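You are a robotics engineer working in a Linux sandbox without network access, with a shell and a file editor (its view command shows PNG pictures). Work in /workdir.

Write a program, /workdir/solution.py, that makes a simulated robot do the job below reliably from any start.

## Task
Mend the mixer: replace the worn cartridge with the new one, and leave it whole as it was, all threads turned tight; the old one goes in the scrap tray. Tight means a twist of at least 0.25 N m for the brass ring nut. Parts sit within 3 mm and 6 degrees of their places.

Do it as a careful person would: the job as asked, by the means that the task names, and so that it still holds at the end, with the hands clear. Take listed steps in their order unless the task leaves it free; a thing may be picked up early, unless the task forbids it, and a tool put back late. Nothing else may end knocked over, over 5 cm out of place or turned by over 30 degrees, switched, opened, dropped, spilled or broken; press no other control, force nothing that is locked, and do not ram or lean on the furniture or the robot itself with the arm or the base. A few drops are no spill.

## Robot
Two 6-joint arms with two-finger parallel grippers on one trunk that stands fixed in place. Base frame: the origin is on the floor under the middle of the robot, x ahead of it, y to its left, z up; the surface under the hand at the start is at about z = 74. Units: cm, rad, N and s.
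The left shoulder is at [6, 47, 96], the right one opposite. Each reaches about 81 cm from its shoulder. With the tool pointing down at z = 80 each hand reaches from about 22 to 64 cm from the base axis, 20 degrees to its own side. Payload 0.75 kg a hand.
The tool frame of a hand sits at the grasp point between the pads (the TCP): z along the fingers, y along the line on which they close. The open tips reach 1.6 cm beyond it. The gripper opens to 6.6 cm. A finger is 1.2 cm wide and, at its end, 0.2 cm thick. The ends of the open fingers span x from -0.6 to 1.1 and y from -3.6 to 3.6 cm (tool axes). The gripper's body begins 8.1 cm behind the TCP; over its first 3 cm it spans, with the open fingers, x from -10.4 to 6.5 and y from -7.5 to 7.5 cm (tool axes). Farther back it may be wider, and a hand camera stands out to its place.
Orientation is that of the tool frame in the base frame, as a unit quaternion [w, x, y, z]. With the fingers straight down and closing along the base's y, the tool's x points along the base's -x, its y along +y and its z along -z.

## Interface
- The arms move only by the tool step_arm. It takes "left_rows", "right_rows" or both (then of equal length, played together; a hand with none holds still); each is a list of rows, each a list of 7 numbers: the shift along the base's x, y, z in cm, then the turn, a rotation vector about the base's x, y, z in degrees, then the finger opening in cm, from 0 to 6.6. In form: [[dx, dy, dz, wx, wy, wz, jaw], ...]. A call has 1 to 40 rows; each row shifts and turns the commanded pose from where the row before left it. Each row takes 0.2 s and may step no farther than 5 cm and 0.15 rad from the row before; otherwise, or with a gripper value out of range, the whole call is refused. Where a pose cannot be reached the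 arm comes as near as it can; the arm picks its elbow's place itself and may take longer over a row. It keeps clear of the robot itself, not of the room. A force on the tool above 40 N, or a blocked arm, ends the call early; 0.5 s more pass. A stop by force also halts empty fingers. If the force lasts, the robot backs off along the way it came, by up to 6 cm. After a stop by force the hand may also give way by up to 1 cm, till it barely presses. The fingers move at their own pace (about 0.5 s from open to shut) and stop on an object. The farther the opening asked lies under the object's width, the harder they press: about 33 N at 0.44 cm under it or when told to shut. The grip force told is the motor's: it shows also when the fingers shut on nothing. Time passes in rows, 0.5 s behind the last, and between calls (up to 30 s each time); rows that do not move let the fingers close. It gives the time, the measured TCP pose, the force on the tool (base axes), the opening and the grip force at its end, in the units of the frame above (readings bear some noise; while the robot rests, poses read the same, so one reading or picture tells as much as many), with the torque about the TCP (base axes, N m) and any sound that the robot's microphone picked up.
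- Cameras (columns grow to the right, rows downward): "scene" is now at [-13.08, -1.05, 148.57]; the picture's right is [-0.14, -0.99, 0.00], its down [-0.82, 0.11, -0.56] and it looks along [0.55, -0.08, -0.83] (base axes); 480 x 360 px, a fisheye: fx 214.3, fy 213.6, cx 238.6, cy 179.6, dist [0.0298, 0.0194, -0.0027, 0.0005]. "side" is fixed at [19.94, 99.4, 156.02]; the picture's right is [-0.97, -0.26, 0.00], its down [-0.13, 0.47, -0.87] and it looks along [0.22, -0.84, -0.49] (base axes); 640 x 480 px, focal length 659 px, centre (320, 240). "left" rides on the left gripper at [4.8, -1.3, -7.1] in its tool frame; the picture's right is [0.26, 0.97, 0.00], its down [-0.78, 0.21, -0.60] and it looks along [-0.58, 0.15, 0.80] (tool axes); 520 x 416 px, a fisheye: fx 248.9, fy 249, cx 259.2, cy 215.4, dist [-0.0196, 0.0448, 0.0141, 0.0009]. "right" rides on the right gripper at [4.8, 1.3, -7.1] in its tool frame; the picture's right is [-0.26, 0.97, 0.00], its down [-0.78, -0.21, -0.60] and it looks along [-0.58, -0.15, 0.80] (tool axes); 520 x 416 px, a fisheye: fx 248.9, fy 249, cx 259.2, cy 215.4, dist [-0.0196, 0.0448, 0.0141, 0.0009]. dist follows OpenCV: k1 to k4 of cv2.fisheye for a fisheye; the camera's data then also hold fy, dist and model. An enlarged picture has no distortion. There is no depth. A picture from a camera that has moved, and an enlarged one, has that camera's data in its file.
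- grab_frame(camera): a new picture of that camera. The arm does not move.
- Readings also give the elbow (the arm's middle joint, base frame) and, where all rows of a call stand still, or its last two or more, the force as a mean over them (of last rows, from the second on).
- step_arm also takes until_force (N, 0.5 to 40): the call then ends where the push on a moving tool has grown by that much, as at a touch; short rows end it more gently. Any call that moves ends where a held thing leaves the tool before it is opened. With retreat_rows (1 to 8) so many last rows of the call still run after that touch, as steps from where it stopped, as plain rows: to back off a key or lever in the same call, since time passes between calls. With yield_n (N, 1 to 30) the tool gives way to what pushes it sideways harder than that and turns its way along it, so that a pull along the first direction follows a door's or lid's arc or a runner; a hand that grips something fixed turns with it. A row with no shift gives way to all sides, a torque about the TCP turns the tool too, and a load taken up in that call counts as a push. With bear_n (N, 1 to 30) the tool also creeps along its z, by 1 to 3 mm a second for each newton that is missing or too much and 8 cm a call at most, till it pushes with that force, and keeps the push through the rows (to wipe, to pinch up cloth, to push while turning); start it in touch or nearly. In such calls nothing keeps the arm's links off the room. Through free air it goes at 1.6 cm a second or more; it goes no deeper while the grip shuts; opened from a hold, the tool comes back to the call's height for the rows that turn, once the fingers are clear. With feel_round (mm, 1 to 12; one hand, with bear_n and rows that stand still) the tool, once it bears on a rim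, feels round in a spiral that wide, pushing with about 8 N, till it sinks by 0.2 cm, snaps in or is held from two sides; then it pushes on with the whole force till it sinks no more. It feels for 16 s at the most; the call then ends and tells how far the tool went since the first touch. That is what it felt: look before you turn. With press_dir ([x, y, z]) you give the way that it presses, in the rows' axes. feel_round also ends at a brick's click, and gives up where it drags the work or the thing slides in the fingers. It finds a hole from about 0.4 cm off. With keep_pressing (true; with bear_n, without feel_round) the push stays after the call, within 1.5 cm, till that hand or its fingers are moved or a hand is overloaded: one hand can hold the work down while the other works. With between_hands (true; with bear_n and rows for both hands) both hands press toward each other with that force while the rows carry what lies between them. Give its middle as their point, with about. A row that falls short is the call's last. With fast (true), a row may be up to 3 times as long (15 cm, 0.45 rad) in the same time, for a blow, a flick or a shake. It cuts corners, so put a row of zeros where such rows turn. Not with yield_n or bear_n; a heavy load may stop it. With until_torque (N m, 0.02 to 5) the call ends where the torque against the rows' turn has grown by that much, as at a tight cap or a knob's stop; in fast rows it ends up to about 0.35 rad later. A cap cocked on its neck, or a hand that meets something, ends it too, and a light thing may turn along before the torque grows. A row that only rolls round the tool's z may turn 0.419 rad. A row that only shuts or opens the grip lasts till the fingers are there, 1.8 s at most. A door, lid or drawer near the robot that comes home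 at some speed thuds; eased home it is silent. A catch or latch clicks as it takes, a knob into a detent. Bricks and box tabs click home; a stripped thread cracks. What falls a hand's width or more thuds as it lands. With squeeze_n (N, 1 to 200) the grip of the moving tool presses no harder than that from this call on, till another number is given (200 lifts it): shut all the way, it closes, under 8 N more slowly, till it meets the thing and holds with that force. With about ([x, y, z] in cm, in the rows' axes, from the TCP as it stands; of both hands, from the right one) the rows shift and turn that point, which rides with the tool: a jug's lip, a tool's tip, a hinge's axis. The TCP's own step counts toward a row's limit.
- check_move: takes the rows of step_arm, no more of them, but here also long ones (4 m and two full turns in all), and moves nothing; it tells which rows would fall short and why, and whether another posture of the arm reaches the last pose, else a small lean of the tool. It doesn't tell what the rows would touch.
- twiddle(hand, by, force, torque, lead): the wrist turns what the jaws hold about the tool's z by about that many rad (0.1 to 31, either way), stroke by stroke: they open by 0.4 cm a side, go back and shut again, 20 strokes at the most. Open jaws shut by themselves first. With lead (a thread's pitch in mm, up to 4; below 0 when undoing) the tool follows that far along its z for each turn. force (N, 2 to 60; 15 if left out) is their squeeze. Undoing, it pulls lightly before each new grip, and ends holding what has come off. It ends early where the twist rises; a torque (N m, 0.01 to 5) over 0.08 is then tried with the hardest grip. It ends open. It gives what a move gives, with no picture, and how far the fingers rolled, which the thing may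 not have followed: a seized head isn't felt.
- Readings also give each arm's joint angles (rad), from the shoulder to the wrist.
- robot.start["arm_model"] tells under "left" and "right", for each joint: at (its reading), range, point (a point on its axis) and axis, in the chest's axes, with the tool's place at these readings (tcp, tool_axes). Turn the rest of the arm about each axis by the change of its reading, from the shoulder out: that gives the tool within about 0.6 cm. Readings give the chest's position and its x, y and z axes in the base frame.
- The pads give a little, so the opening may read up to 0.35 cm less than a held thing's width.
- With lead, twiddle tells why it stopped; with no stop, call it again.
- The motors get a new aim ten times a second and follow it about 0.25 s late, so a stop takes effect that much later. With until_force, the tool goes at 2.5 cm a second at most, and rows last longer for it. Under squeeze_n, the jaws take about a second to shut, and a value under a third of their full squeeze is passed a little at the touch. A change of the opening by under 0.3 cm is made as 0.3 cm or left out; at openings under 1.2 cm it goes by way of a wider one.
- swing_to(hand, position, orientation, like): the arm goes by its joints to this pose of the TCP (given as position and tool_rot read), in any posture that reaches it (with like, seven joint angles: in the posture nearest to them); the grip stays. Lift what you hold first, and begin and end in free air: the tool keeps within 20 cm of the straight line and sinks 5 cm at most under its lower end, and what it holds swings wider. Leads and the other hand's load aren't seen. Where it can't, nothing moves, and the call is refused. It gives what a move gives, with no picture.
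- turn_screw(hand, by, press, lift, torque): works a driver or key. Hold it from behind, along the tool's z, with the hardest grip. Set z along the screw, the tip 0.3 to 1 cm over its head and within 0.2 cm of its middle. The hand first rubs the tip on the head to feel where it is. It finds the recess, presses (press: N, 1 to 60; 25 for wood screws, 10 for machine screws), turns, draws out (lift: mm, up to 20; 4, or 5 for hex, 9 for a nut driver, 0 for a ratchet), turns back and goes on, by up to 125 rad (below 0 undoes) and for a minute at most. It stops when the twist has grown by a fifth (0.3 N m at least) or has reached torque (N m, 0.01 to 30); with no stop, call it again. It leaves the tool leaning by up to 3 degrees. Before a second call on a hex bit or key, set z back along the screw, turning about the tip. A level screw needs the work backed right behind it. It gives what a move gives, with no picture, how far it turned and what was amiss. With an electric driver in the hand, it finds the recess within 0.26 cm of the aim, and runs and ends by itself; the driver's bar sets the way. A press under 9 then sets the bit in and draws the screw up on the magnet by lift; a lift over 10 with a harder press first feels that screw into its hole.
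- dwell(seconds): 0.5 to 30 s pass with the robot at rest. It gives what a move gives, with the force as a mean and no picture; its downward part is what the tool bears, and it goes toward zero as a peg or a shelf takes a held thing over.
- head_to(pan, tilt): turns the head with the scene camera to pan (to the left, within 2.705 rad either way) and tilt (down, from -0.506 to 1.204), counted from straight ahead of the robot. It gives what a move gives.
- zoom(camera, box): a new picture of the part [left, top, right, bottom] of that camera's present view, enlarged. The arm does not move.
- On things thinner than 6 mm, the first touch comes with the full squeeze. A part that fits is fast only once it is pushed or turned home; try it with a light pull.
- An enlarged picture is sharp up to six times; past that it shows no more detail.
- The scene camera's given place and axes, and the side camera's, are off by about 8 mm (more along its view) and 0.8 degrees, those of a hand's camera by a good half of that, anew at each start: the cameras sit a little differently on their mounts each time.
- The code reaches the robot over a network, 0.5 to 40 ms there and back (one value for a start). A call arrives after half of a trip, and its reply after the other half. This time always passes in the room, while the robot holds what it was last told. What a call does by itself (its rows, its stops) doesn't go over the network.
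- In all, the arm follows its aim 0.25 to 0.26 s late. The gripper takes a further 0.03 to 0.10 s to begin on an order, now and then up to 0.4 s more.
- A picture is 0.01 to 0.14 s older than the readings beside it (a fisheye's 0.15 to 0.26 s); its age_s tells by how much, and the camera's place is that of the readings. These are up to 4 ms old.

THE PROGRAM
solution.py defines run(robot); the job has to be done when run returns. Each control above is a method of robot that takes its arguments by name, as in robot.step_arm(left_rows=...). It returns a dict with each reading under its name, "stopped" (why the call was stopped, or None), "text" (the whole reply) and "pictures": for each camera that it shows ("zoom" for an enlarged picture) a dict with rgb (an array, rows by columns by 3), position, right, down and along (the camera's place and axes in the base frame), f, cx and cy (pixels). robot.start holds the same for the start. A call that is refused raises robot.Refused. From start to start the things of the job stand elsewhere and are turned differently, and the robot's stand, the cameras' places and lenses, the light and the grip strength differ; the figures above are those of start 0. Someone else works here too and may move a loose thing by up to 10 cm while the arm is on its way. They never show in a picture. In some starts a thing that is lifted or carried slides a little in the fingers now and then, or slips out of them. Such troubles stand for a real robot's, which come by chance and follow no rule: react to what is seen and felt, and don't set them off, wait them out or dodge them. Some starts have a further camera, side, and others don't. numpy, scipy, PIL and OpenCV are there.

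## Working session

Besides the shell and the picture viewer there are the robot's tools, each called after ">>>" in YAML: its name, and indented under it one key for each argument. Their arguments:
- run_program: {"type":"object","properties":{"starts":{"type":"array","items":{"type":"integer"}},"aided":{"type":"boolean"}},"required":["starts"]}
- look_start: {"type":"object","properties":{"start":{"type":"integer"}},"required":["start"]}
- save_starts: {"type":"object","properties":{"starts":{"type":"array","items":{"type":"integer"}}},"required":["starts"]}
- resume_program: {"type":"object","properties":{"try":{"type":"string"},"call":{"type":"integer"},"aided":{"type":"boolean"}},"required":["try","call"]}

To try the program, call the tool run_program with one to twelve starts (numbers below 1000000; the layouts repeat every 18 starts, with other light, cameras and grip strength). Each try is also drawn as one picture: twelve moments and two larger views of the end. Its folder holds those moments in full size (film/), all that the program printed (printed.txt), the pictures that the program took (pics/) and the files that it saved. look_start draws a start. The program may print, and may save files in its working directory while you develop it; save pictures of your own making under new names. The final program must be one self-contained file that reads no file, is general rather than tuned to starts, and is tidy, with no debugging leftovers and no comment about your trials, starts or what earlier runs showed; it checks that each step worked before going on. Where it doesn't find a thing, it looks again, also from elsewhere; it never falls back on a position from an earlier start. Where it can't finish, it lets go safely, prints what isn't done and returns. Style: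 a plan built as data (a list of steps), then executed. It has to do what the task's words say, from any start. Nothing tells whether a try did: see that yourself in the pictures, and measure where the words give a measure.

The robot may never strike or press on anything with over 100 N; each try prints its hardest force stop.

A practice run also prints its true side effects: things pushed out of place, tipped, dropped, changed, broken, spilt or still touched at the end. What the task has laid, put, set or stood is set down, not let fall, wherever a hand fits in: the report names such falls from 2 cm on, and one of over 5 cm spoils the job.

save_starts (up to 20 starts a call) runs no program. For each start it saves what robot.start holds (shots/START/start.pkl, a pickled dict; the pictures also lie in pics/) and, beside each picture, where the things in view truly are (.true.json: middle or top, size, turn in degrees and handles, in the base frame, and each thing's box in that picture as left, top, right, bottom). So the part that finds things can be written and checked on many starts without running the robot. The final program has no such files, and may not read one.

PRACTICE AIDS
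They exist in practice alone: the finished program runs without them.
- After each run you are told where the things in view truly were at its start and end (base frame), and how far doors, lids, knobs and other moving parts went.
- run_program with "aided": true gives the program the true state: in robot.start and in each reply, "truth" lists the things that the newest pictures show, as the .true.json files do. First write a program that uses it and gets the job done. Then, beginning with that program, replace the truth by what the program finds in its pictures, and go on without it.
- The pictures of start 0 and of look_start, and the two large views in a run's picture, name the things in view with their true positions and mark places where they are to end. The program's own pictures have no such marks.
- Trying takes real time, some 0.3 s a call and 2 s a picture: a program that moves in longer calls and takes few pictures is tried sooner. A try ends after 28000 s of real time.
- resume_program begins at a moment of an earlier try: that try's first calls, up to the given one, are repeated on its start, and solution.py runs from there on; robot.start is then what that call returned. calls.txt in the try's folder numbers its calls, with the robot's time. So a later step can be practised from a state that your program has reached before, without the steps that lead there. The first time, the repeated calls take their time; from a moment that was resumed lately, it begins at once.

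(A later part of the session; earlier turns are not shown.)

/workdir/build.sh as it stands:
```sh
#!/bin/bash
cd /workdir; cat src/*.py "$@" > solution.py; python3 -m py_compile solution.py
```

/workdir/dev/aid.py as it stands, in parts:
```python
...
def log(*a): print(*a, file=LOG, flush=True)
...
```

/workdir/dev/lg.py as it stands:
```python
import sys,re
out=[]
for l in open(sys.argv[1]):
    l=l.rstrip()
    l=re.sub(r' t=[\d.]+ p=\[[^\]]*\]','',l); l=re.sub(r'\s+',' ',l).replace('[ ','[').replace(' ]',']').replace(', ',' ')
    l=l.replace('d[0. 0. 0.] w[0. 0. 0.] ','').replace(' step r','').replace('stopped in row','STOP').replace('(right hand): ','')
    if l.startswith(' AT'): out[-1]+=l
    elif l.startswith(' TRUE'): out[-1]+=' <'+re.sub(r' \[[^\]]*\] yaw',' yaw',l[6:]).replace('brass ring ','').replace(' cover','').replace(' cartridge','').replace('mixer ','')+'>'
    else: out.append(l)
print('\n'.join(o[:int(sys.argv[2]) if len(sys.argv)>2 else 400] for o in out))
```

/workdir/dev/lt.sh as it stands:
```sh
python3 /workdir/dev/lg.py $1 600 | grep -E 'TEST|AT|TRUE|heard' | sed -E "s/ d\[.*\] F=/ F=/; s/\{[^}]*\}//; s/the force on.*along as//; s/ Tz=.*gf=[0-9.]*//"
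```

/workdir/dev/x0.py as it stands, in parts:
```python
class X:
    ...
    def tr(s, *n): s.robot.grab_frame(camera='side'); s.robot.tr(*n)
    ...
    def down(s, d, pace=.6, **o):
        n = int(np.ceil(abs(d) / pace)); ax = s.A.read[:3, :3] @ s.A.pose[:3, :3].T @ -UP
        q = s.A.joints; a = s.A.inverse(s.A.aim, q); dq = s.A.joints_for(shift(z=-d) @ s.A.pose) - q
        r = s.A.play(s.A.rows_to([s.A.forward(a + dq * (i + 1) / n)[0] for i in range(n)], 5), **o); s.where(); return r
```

```bash
cd /workdir; grep -n heard runs/022_start4/log.txt runs/021_start4/log.txt | cut -c1-220
cat > dev/e6.py <<'E'
def run(robot):
    x = X(robot, '/workdir/runs/022_start4/ck12.pkl'); A = x.A; at = x.at
    H = A.pose
    for k in range(3):
        log('TEST')
        for i in range(7): x.down(-.4 if i else -1); x.tr('lever')
        for d in (1.5, 1, .5, .4, .4, .4, .4, .4, .3): 
            x.down(d); x.tr('lever')
            if 'snap' in A.reply['text'] or A.force[2] > 35: break
E
./build.sh dev/aid.py dev/x0.py dev/e6.py; ls runs/022_start4/ck*
```

```text
runs/022_start4/log.txt:14:  #13 step r n8 d[0.04 0.02 4.  ] w[-0.  -0.  -0.2]  t=15.8 p=[42.06, -12.07, 93.15] F=[1.0, 1.1, -7.7] Tz=0.01 gap=4.09 gf=32.7 heard: pop
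runs/021_start4/log.txt:3:  #46 step r n10 d[ 0.01 -0.05  4.96] w[-0.1 -0.1 -0.4]  t=47.8 p=[41.86, -12.08, 91.99] F=[0.6, 1.7, -6.6] Tz=0.05 gap=5.02 gf=32.6 heard: pop
runs/021_start4/log.txt:23:  #59 step r n1 d[-0.01 -0.01 -0.39] w[0. 0. 0.]  t=59.4 p=[41.88, -11.8, 87.46] F=[2.5, 1.7, 17.6] Tz=-0.05 gap=5.02 gf=32.4 heard: snap
runs/021_start4/log.txt:32:  #65 step r n9 d[0.08 0.02 5.21] w[-0.2 -0.5 -0.4]  t=64.5 p=[41.61, -11.85, 91.44] F=[1.8, 1.5, -7.8] Tz=0.03 gap=5.02 gf=32.2 heard: pop
runs/021_start4/log.txt:83:  #100 step r n1 d[-0.02 -0.01 -0.39] w[0. 0. 0.]  t=96.8 p=[41.89, -11.78, 87.28] F=[2.9, 2.2, 19.3] Tz=-0.11 gap=5.02 gf=31.5 heard: snap
runs/021_start4/log.txt:89:  #104 step r n9 d[-0.04 -0.12  5.3 ] w[ 0.2 -0.1 -0.6]  t=101.1 p=[41.43, -12.2, 91.4] F=[0.7, 0.8, -7.4] Tz=0.04 gap=4.99 gf=31.9 heard: pop
runs/022_start4/ck12.pkl
```

>>> resume_program:
  try: "runs/022_start4"
  call: 12
  aided: true

```text
start 4: the program ran to its end; ended at 47 s after 84 calls; force stops 0; side effects: mixer cover is still touched; mixer lever is still touched; picture: runs/023_start4/film.png
truly, at the start (base frame, cm): new cartridge middle [33.8, 0.0, 77.4], turned -139.0 degrees; dome cover middle [42.0, -12.0, 87.2], turned -125.0 degrees; mixer lever middle [44.6, -13.8, 91.4], turned -125.0 degrees; scrap tray top [48.1, 7.8, 74.4], turned -122.0 degrees; scrap tray middle [48.1, 7.8, 75.2], turned -122.0 degrees
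truly, at the end (base frame, cm): new cartridge middle [33.8, 0.0, 77.4], turned -139.0 degrees; dome cover middle [42.0, -12.0, 87.2], turned -125.0 degrees; mixer lever middle [44.6, -13.8, 91.4], turned -125.0 degrees; scrap tray top [48.1, 7.8, 74.4], turned -122.0 degrees; scrap tray middle [48.1, 7.8, 75.2], turned -122.0 degrees; fork grid middle [63.5, -40.5, 75.3], turned 0.0 degrees; tap leaflet middle [70.8, 20.3, 87.3], turned -93.0 degrees
```

```bash
cd /workdir; python3 dev/lg.py runs/023_start4/log.txt 600 | grep -E 'TEST|AT' | sed -E "s/ w\[.*\] F=/ F=/; s/ Tz=.*gf=[0-9.]*//"
```

```text
TEST
 #13 n2 d[0.01 0.01 1.] F=[-8.9 -7.5 -10.8] AT [0.15 -0.01 17.55] z[-0.1 0.2] yaw 0.1 <lever [44.6 -13.8 91.4] yaw -125.0 tilt 0 [89.5 93.4]>
 #15 n1 d[-0. -0. 0.4] F=[-3.7 -2.8 -12.9] AT [0.14 -0.02 17.56] z[-0.1 0.5] yaw 0.2 <lever [44.6 -13.8 91.4] yaw -125.0 tilt 0 [89.5 93.4]>
 #17 n1 d[-0. -0.01 0.4] F=[-6.2 -5.7 -20.0] AT [0.14 -0.02 17.57] z[-0.1 0.6] yaw 0.0 <lever [44.6 -13.8 91.4] yaw -125.0 tilt 0 [89.5 93.4]>
 #19 n1 d[-0.01 -0.01 0.4] F=[1.7 1.9 -9.5] heard: pop AT [0.1 -0.07 18.04] z[0.1 0.8] yaw 0.2 <lever [44.6 -13.9 91.9] yaw -125.0 tilt 0 [90.0 93.9]>
 #21 n1 d[-0.01 -0.01 0.4] F=[2.7 3.9 -11.2] AT [0.1 -0.09 18.3] z[0.2 1.] yaw 0.1 <lever [44.6 -13.9 92.2] yaw -125.0 tilt 0 [90.2 94.1]>
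 #23 n1 d[-0.01 -0.01 0.4] F=[3.8 4.8 -11.1] AT [0.12 -0.07 18.62] z[0.2 1.1] yaw 0.1 <lever [44.6 -13.9 92.5] yaw -125.0 tilt 1 [90.5 94.5]>
 #25 n1 d[-0.01 -0.01 0.4] F=[1.7 1.6 -8.0] AT [0.08 -0.29 19.06] z[0.3 1.7] yaw 0.3 <lever [44.4 -14.0 92.9] yaw -125.0 tilt 1 [90.9 94.9]>
 #27 n3 d[0.03 0.03 -1.5] F=[10.9 10.4 1.9] AT [0.13 -0.06 18.6] z[0.2 0.7] yaw 0.4 <lever [44.6 -13.9 92.5] yaw -125.0 tilt 0 [90.5 94.4]>
 #29 n2 d[-0. 0. -1.] F=[3.7 4.7 3.0] AT [0.14 -0.01 18.03] z[0.1 0.3] yaw 0.3 <lever [44.6 -13.8 91.9] yaw -125.0 tilt 0 [90.0 93.8]>
 #31 n1 d[-0. -0. -0.5] F=[3.0 2.1 2.2] AT [0.13 -0. 17.74] z[0.1 0.1] yaw 0.3 <lever [44.6 -13.8 91.6] yaw -125.0 tilt 1 [89.7 93.6]>
 #33 n1 d[-0. -0. -0.4] F=[4.6 4.6 10.1] AT [0.17 0.03 17.64] z[0. -0.1] yaw 0.3 <lever [44.6 -13.8 91.5] yaw -125.0 tilt 1 [89.6 93.5]>
 #35 n1 d[-0.01 -0. -0.4] F=[5.1 6.0 14.9] AT [0.18 0.03 17.63] z[0. -0.4] yaw 0.1 <lever [44.6 -13.8 91.5] yaw -125.0 tilt 1 [89.6 93.5]>
 #37 n1 d[-0.01 -0.01 -0.4] F=[2.5 2.2 19.2] AT [0.19 0.04 17.62] z[-0.1 -0.7] yaw 0.1 <lever [44.6 -13.8 91.5] yaw -125.0 tilt 1 [89.6 93.5]>
 #39 n1 d[-0.01 -0.01 -0.4] F=[1.8 2.6 21.1] AT [0.19 0.02 17.61] z[-0.1 -1.1] yaw 0.2 <lever [44.6 -13.8 91.5] yaw -125.0 tilt 2 [89.5 93.5]>
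 #41 n1 d[-0.01 -0.01 -0.4] F=[1.7 1.7 24.1] AT [0.19 0.02 17.58] z[-0.1 -1.4] yaw 0.2 <lever [44.6 -13.9 91.5] yaw -125.0 tilt 2 [89.5 93.5]>
 #43 n1 d[-0.01 -0.01 -0.3] F=[0.9 0.0 27.7] heard: snap AT [0.18 0. 17.49] z[-0.1 -1.4] yaw 0.2 <lever [44.6 -13.9 91.4] yaw -125.0 tilt 1 [89.5 93.4]>
TEST
 #45 n2 d[0.04 0.03 1.] F=[-9.7 -9.2 10.8] AT [0.16 0. 17.47] z[-0.2 -1.1] yaw 0.2 <lever [44.6 -13.8 91.4] yaw -125.0 tilt 0 [89.5 93.4]>
 #47 n1 d[0.01 0.01 0.4] F=[-9.2 -10.8 4.8] AT [0.16 0. 17.47] z[-0. -1.] yaw 0.2 <lever [44.6 -13.8 91.4] yaw -125.0 tilt 0 [89.5 93.4]>
 #49 n1 d[0.01 0. 0.4] F=[-8.9 -9.7 0.2] AT [0.15 -0. 17.46] z[-0.1 -0.7] yaw 0.2 <lever [44.6 -13.8 91.4] yaw -125.0 tilt 0 [89.5 93.4]>
 #51 n1 d[0. 0. 0.4] F=[-8.5 -8.0 -4.6] AT [0.14 -0.01 17.47] z[-0.1 -0.5] yaw 0.2 <lever [44.6 -13.8 91.4] yaw -125.0 tilt 0 [89.5 93.4]>
 #53 n1 d[0. -0. 0.4] F=[-7.5 -6.4 -7.9] AT [0.15 -0.02 17.5] z[-0. -0.3] yaw 0.1 <lever [44.6 -13.8 91.4] yaw -125.0 tilt 0 [89.5 93.4]>
 #55 n1 d[-0. -0. 0.4] F=[-7.5 -7.3 -12.7] AT [0.15 -0.02 17.51] z[0. 0.2] yaw 0.1 <lever [44.6 -13.8 91.4] yaw -125.0 tilt 0 [89.5 93.4]>
 #57 n1 d[-0. -0. 0.4] F=[-6.4 -5.9 -16.3] AT [0.14 -0.02 17.53] z[0.1 0.3] yaw 0.1 <lever [44.6 -13.8 91.4] yaw -125.0 tilt 0 [89.5 93.4]>
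 #59 n3 d[0.02 0.03 -1.51] F=[9.3 10.1 10.3] AT [0.17 0.02 17.5] z[0.1 0.1] yaw 0.1 <lever [44.6 -13.8 91.4] yaw -125.0 tilt 0 [89.5 93.4]>
 #61 n2 d[-0.01 -0.01 -1.] F=[2.9 2.8 19.5] AT [0.17 0.02 17.46] z[-0. -0.6] yaw 0.1 <lever [44.6 -13.8 91.4] yaw -125.0 tilt 0 [89.5 93.4]>
 #63 n1 d[-0.01 -0.01 -0.5] F=[0.2 1.9 23.3] AT [0.17 0.03 17.44] z[-0. -1.] yaw 0.2 <lever [44.6 -13.8 91.4] yaw -125.0 tilt 0 [89.5 93.4]>
 #65 n1 d[-0.01 -0.01 -0.4] F=[-1.7 -0.9 28.3] AT [0.2 0.03 17.41] z[-0.2 -1.3] yaw 0.3 <lever [44.6 -13.8 91.4] yaw -125.0 tilt 0 [89.5 93.4]>
 #67 n1 d[-0.02 -0.01 -0.4] F=[-3.1 -1.4 33.9] AT [0.2 0.04 17.4] z[-0.1 -1.4] yaw 0.3 <lever [44.6 -13.8 91.4] yaw -125.0 tilt 0 [89.5 93.4]>
 #69 n1 d[-0.02 -0.02 -0.4] F=[-4.5 -4.2 30.4] AT [0.24 0.01 17.05] z[-0.2 -1.9] yaw 0.3 <lever [44.6 -13.8 91.4] yaw -125.0 tilt 0 [89.5 93.4]>
 #71 n1 d[-0.02 -0.02 -0.4] F=[-7.6 -7.1 28.8] AT [0.24 0.01 16.84] z[-0.3 -1.9] yaw 0.2 <lever [44.6 -13.8 91.4] yaw -125.0 tilt 0 [89.5 93.3]>
 #73 n1 d[-0.02 -0.02 -0.4] F=[-2.9 -2.2 38.8] AT [0.27 0.03 16.8] z[-0.2 -2.] yaw 0.2 <lever [44.6 -13.8 91.4] yaw -125.0 tilt 0 [89.5 93.3]>
TEST
 #75 n2 d[0.05 0.05 0.99] F=[-14.8 -14.5 19.2] AT [0.24 0. 16.82] z[-0.3 -1.9] yaw 0.2 <lever [44.6 -13.8 91.4] yaw -125.0 tilt 0 [89.5 93.4]>
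 #77 n1 d[0.02 0.01 0.4] F=[-13.2 -13.4 16.8] AT [0.24 0. 16.81] z[-0.3 -1.7] yaw 0.3 <lever [44.6 -13.8 91.4] yaw -125.0 tilt 0 [89.5 93.4]>
 #79 n1 d[0.01 0.01 0.4] F=[-10.5 -10.4 12.8] AT [0.24 0. 16.8] z[-0.3 -1.3] yaw 0.3 <lever [44.6 -13.8 91.4] yaw -125.0 tilt 0 [89.5 93.4]>
 #81 n1 d[0.01 0.01 0.4] F=[-11.0 -10.0 8.9] AT [0.24 0. 16.79] z[-0.1 -1.] yaw 0.2 <lever [44.6 -13.8 91.4] yaw -125.0 tilt 0 [89.5 93.4]>
 #83 n1 d[0.01 0.01 0.4] F=[-9.3 -8.9 3.9] AT [0.23 -0.01 16.79] z[-0.1 -0.9] yaw 0.3 <lever [44.6 -13.8 91.4] yaw -125.0 tilt 0 [89.5 93.4]>
 #85 n1 d[0.01 0. 0.4] F=[-8.9 -8.9 -1.7] AT [0.23 -0.02 16.8] z[-0.2 -0.6] yaw 0.2 <lever [44.6 -13.8 91.4] yaw -125.0 tilt 0 [89.5 93.4]>
 #87 n1 d[0. 0. 0.4] F=[-8.1 -6.7 -6.0] AT [0.22 -0.02 16.83] z[-0. -0.3] yaw 0.2 <lever [44.6 -13.8 91.4] yaw -125.0 tilt 0 [89.5 93.4]>
 #89 n3 d[-0. 0.01 -1.51] F=[2.1 2.6 18.3] AT [0.24 0.02 16.79] z[-0.1 -0.5] yaw 0.2 <lever [44.6 -13.8 91.4] yaw -125.0 tilt 0 [89.5 93.4]>
 #91 n2 d[-0.03 -0.02 -1.] F=[0.4 0.3 28.6] AT [0.26 0.03 16.76] z[-0.2 -1.3] yaw 0.3 <lever [44.6 -13.8 91.4] yaw -125.0 tilt 0 [89.5 93.4]>
 #93 n1 d[-0.02 -0.02 -0.5] F=[-0.9 -0.8 34.3] AT [0.27 0.03 16.76] z[-0.2 -1.5] yaw 0.2 <lever [44.6 -13.8 91.4] yaw -125.0 tilt 0 [89.5 93.4]>
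 #95 n1 d[-0.02 -0.02 -0.4] F=[-0.1 -0.5 39.7] AT [0.28 0.04 16.76] z[-0.3 -1.8] yaw 0.2 <lever [44.6 -13.8 91.4] yaw -125.0 tilt 0 [89.5 93.4]>
```

```bash
cd /workdir && ls && wc -l src/* dev/* && cat build.sh
```

```text
__pycache__
build.sh
dev
mont.py
pics
runs
shots
solution.py
src
start0
   91 src/a_math.py
  235 src/b_vision.py
   75 src/c_shapes.py
  223 src/d_arm.py
   63 dev/aid.py
   42 dev/ba1.py
   24 dev/cal1.py
   27 dev/cal2.py
   10 dev/cal3.py
   27 dev/e1.py
   32 dev/e2.py
   19 dev/e3.py
   22 dev/e4.py
   18 dev/e5.py
    9 dev/e6.py
   26 dev/fing1.py
   32 dev/fing2.py
   14 dev/fing3.py
   14 dev/fr1.py
   13 dev/fr2.py
   43 dev/geo1.py
   28 dev/geo2.py
   19 dev/kin.py
   10 dev/lg.py
   54 dev/lib0.py
    1 dev/lt.sh
   15 dev/ortho.py
   16 dev/plot.py
   12 dev/plotrec.py
   10 dev/s1.py
  124 dev/track.py
   57 dev/vis0.py
   31 dev/x0.py
 1436 total
#!/bin/bash
cd /workdir; cat src/*.py "$@" > solution.py; python3 -m py_compile solution.py
```

```bash
cd /workdir && cat src/a_math.py src/b_vision.py
```

```text
import cv2
import numpy as np
from scipy.spatial.transform import Rotation

inv, norm = np.linalg.inv, np.linalg.norm
UP = np.array([0.0, 0.0, 1.0])
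RNG = np.random.default_rng(0)


class Trouble(Exception):
    """A step did not work."""


# ---------------------------------------------------------------- geometry

def unit(v):
    return v / (norm(v, axis=-1, keepdims=True) + 1e-12)


def frame(rot=np.eye(3), at=(0, 0, 0)):
    pose = np.eye(4)
    pose[:3, :3], pose[:3, 3] = rot, at
    return pose


def turn(vector):
    return Rotation.from_rotvec(vector).as_matrix()


def turn_of(rot):
    return Rotation.from_matrix(rot).as_rotvec()


def twist(step):
    return frame(turn(step[3:]), step[:3])


def untwist(pose):
    return np.r_[pose[:3, 3], turn_of(pose[:3, :3])]


def shift(x=0.0, y=0.0, z=0.0):
    return frame(at=(x, y, z))


def spin(degrees):
    return frame(turn(UP * np.radians(degrees)))


def apply(pose, points):
    return np.asarray(points, float) @ pose[:3, :3].T + pose[:3, 3]


def adjoint(pose):
    rot, both = pose[:3, :3], np.zeros((6, 6))
    both[:3, :3] = both[3:, 3:] = rot
    both[:3, 3:] = np.cross(pose[:3, 3], rot.T).T
    return both


def spread(cm, degrees):
    """Covariance of a pose from its deviations along and about three axes."""
    return np.diag(np.r_[np.ones(3) * cm, np.radians(np.ones(3) * degrees)] ** 2)


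def carry(cov, pose):
    return adjoint(pose) @ cov @ adjoint(pose).T


def squared_up(axes):
    u, _, v = np.linalg.svd(np.array(axes, float).T)
    return u @ v


def heading(pose):
    return np.degrees(np.arctan2(pose[1, 0], pose[0, 0]))


def lean(pose):
    return np.degrees(np.arccos(np.clip(pose[2, 2], -1, 1)))


def wrap(degrees, period=360):
    return (degrees + period / 2) % period - period / 2


def upright(at, yaw=0.0):
    return shift(*at) @ spin(yaw)


DOWN = frame(np.diag([-1.0, 1.0, -1.0]))     # the tool pointing down, its camera looking along x


# ---------------------------------------------------------------- pictures

class View:
    """A picture with its lens; points are in the camera's own axes."""

    def __init__(self, picture):
        self.rgb = picture["rgb"]
        self.size = np.array(self.rgb.shape[1::-1])
        self.focal = np.array([picture["f"], picture.get("fy", picture["f"])], float)
        self.centre = np.array([picture["cx"], picture["cy"]]) - 0.5
        self.dist = picture["dist"] if picture.get("model") == "fisheye" else None
        self.told = frame(squared_up([picture[k] for k in ("right", "down", "along")]), picture["position"])
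        self.pose = self.told
        self.log = cv2.GaussianBlur(np.log(self.rgb.astype(np.float32) + 25), (0, 0), 0.6)
        self.hidden = np.zeros(self.rgb.shape[:2], bool)
        if self.dist is not None:
            black = cv2.erode((self.rgb.max(2) < 8).astype(np.uint8), np.ones((5, 5)))
            rows, cols = np.indices(black.shape)
            black[np.hypot(cols - self.centre[0], rows - self.centre[1]) < 0.45 * self.size[0]] = 0
            self.hidden = cv2.dilate(black, np.ones((15, 15))) > 0

    def bend(self, angle):
        return angle * np.polyval(np.r_[self.dist[::-1], 1], angle * angle)

    def pixels(self, points):
        if self.dist is None:
            return self.centre + self.focal * points[..., :2] / np.maximum(points[..., 2:], 1e-2)
        off = norm(points[..., :2], axis=-1, keepdims=True) + 1e-9
        angle = np.minimum(np.arctan2(off, points[..., 2:]), 1.6)
        return self.centre + self.focal * points[..., :2] / off * self.bend(angle)

    def rays(self, pixels):
        flat = (np.asarray(pixels, float) - self.centre) / self.focal
        if self.dist is None:
            return unit(np.concatenate([flat, np.ones_like(flat[..., :1])], -1))
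        off, angles = norm(flat, axis=-1, keepdims=True) + 1e-9, np.linspace(0, 1.6, 800)
        angle = np.interp(off, np.maximum.accumulate(self.bend(angles)), angles)
        return np.concatenate([flat / off * np.sin(angle), np.cos(angle)], -1)

    def project(self, points):
        return self.pixels(apply(inv(self.pose), points))

    def on_plane(self, pixels, z):
        rays, eye = self.rays(pixels) @ self.pose[:3, :3].T, self.pose[:3, 3]
        return eye + rays * (z - eye[2]) / np.minimum(rays[..., 2:], -1e-3)

    def shows(self, pixels):
        inside = ((pixels > 2) & (pixels < self.size - 3)).all(-1)
        at = np.clip(np.round(pixels), 0, self.size - 1).astype(int)
        return inside & ~self.hidden[at[..., 1], at[..., 0]]

    def sample(self, image, pixels):
        pixels = pixels.astype(np.float32)
        return cv2.remap(image, pixels[..., 0], pixels[..., 1], cv2.INTER_LINEAR, borderMode=cv2.BORDER_REPLICATE)

    def hide(self, points, margin):
        """Leave out the convex outline of these points (camera's axes) from now on."""
        hull = cv2.convexHull(np.clip(self.pixels(points), -3000, 3000).round().astype(np.int32))
        mask = cv2.fillConvexPoly(np.zeros(self.hidden.shape, np.uint8), hull, 1)
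        self.hidden = self.hidden | (cv2.polylines(mask, [hull], True, 1, 2 * margin) > 0)


# ---------------------------------------------------------------- fitting outlines
# A shape is a function of the eye's place. It gives its visible edges as (points, directions, kind).
# Each edge runs counter-clockwise round its inside as the eye sees it; kind tells what the inside is.

def line(a, b, count):
    a, b = np.array(a, float), np.array(b, float)
    return a + (b - a) * (np.arange(count)[:, None] + 0.5) / count, np.tile(unit(b - a), (count, 1))


def arc(radius, z, middle, half, count):
    angle = middle + half * (2 * (np.arange(count) + 0.5) / count - 1)
    cos, sin = np.cos(angle), np.sin(angle)
    return np.c_[radius * cos, radius * sin, np.full(count, z)], np.c_[-sin, cos, 0 * cos]


def flanks(a, b, radius, eye, count):
    """The two outlines of a round bar from a to b."""
    a, b = np.array(a, float), np.array(b, float)
    along = unit(b - a)
    toward = eye - a - along * ((eye - a) @ along)
    cos = min(radius / norm(toward), 1.0)
    mid, side = radius * cos * unit(toward), radius * np.sqrt(1 - cos ** 2) * np.cross(along, unit(toward))
    return [line(a + mid + side, b + mid + side, count), line(b + mid - side, a + mid - side, count)]


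def behind_bar(points, eye, a, b, radius):
    a, b = np.array(a, float), np.array(b, float)
    along, start, way = unit(b - a), points - a, eye - points
    z, dz = start @ along, way @ along + 1e-9
    start, way = start - np.outer(z, along), way - np.outer(dz, along)
    aa, bb = (way * way).sum(1) + 1e-12, (start * way).sum(1)
    disc = bb * bb - aa * ((start * start).sum(1) - radius ** 2)
    root, ends = np.sqrt(np.maximum(disc, 0)), np.sort([-z / dz, (norm(b - a) - z) / dz], axis=0)
    first = np.maximum(np.maximum((-bb - root) / aa, ends[0]), 0)
    return (disc > 0) & (np.minimum(np.minimum((root - bb) / aa, ends[1]), 1) > first)


def unhidden(edges, eye, bars):
    left = []
    for points, directions, kind in edges:
        free = np.ones(len(points), bool)
        for bar in bars:
            free &= ~behind_bar(points, eye, *bar)
        left.append((points[free], directions[free], kind))
    return left


KINDS = {"dark": (0.33, 0.33, 0.33), "light": (-0.33, -0.33, -0.33), "blue": (0.6, 0.0, -0.6),
         "red": (-0.8, 0.8, 0.0), "brass": (-0.4, -0.5, 0.9), "grey": (0.9, 0.0, -0.9)}


def edge_strength(slopes, kind):
    if kind == "any":
        return norm(slopes, axis=-1) / 1.73
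    return np.maximum(slopes @ np.array(KINDS[kind], np.float32), 0)


def pixel_rates(view, pose, points):
    """Pixels of points, and how they move with a twist of the pose."""
    pixels, rates = view.pixels(apply(pose, points)), np.empty((len(points), 2, 6))
    for k, axis in enumerate(np.eye(3) * 1e-4):
        rates[:, :, k] = view.pixels(apply(pose, points + axis)) - pixels
        rates[:, :, k + 3] = view.pixels(apply(pose, points + np.cross(axis, points))) - pixels
    return pixels, rates * 1e4


class Probe:
    """The edge strengths across a shape's outline, up to some pixels to each side."""

    def __init__(self, view, pose, shape, reach):
        edges = [edge for edge in shape(inv(pose)[:3, 3]) if len(edge[0])]
        points, directions = (np.vstack([edge[k] for edge in edges] + [np.zeros((1, 3))]) for k in (0, 1))
        kinds = np.array([kind for some, _, kind in edges for _ in some] + [""])
        pixels, rates = pixel_rates(view, pose, points)
        along = unit(np.einsum("nij,nj->ni", rates[:, :, :3], directions))
        across = np.c_[-along[:, 1], along[:, 0]]
        steps = np.arange(-reach - 1, reach + 1.01, 0.5)
        spots = pixels[:, None] + steps[:, None] * across[:, None]
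        colours = sum(view.sample(view.log, spots + k * along[:, None]) for k in range(-2, 3)) / 5
        slopes = colours[:, 2:] - colours[:, :-2]
        strength = np.zeros(slopes.shape[:2])
        for kind in set(kinds) - {""}:
            strength[kinds == kind] = edge_strength(slopes[kinds == kind], kind)
        strength *= view.shows(spots[:, 1:-1])
        seen = view.shows(pixels) & (kinds != "")
        self.pixels, self.across, self.steps = pixels[seen], across[seen], steps[1:-1]
        self.rates, self.strength = np.einsum("ni,nik->nk", across, rates)[seen], strength[seen]
        self.peaks, mid = np.zeros_like(self.strength), self.strength[:, 1:-1]
        self.peaks[:, 1:-1] = mid * (mid >= self.strength[:, :-2]) * (mid > self.strength[:, 2:])
        self.count = int(seen.sum())


def clearness(strength, level=0.04):
    return strength ** 2 / (strength ** 2 + level ** 2)


def likely_poses(view, guess, cov, shape):
    """A few poses near the guess at which many edges of the picture lie on the outline."""
    probe = Probe(view, guess, shape, 1)
    if probe.count < 8:
        return [guess]
    play = np.sqrt(np.einsum("ni,ij,nj->n", probe.rates, cov, probe.rates))
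    probe = Probe(view, guess, shape, np.clip(np.ceil(3 * np.percentile(play, 90)), 4, 70))
    values, vectors = np.linalg.eigh(cov)
    scale = vectors * np.sqrt(np.maximum(values, 0))
    rates, clear, rows = probe.rates @ scale, clearness(probe.peaks), np.arange(probe.count)
    metric = rates.T @ rates / probe.count + 1e-9 * np.eye(6)
    trials, width = np.vstack([np.zeros(6), 1.2 * RNG.normal(size=(2500, 6))]), max(0.3 * np.median(play), 1.0)
    while True:
        half = int(6 * width)
        padded, merit = np.pad(clear, ((0, 0), (half, half))), np.zeros_like(clear)
        for k in range(2 * half + 1):
            merit = np.maximum(merit, padded[:, k:k + clear.shape[1]] * np.exp(-(k - half) ** 2 / (8 * width ** 2)))
        merit[:, [0, -1]] = 0
        stride = 1.5 * np.linalg.cholesky(inv(6 * metric / width ** 2 + 4 * np.eye(6)))
        for _ in range(4):
            at = np.clip(np.round((trials @ rates.T - probe.steps[0]) * 2).astype(int), 0, clear.shape[1] - 1)
            ranked = trials[np.argsort(0.5 * (trials ** 2).sum(1) - merit[rows, at].sum(1))[:400]]
            apart, free, best = ranked @ np.linalg.cholesky(metric), np.ones(len(ranked), bool), []
            while free.any() and len(best) < 20:
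                best.append(np.argmax(free))
                free &= norm(apart - apart[best[-1]], axis=1) > width
            best = ranked[best]
            trials = np.vstack([best, np.repeat(best, 40, 0) + RNG.normal(size=(40 * len(best), 6)) @ stride.T])
        if width <= 1.0:
            return [guess @ twist(scale @ trial) for trial in best[:4]]
        width = max(width / 2, 1.0)


class Fit:
    """A shape's pose in the camera's axes, drawn to the nearest edges of the picture."""

    def __init__(self, view, pose, guess, cov, shape):
        self.pose, self.info, self.score, self.share, self.count = pose, np.zeros((6, 6)), 0.0, 0.0, 0
        prior = inv(cov)
        for reach in (3, 2, 2, 1.5):
            probe = Probe(view, self.pose, shape, 3)
            if probe.count < 6:
                return
            merit = clearness(probe.peaks, 0.06) * np.exp(-(probe.steps / reach) ** 2)
            rows, at = np.arange(probe.count), np.clip(merit.argmax(1), 1, len(probe.steps) - 2)
            a, b, c = (probe.strength[rows, at + k] for k in (-1, 0, 1))
            offsets = probe.steps[at] + np.clip(0.25 * (a - c) / np.minimum(a - 2 * b + c, -1e-9), -0.3, 0.3)
            clear = (merit.max(1) > 0.02) * clearness(b)
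            strayed, step = untwist(inv(guess) @ self.pose), np.zeros(6)
            for _ in range(5):
                misses = offsets - probe.rates @ step
                weighted = probe.rates.T * clear / (1 + (misses / (0.3 * reach)) ** 2) ** 2 / 0.8 ** 2
                step = np.linalg.solve(weighted @ probe.rates + prior, weighted @ offsets - prior @ strayed)
            self.pose = self.pose @ twist(step)
        self.info, self.count = weighted @ probe.rates, probe.count
        self.pixels, self.matches = probe.pixels, clear * np.exp(-0.5 * (misses / 0.6) ** 2)
        strayed = untwist(inv(guess) @ self.pose)
        self.score, self.share = self.matches.sum() - 0.5 * strayed @ prior @ strayed, self.matches.mean()


def fit(view, guess, cov, shape):
    fits = [Fit(view, pose, guess, cov, shape) for pose in likely_poses(view, guess, cov, shape)]
    return max(fits, key=lambda one: one.score)


def pinned(view, guess, cov, points, pixels, slack):
    """The guess and its covariance, given that these points show at these pixels."""
    pose = guess
    for _ in range(5):
        seen, rates = pixel_rates(view, pose, points)
        rates = rates.reshape(-1, 6) / slack
        narrowed = inv(inv(cov) + rates.T @ rates)
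        pull = rates.T @ (pixels - seen).ravel() / slack - inv(cov) @ untwist(inv(guess) @ pose)
        pose = pose @ twist(narrowed @ pull)
    return pose, narrowed
```

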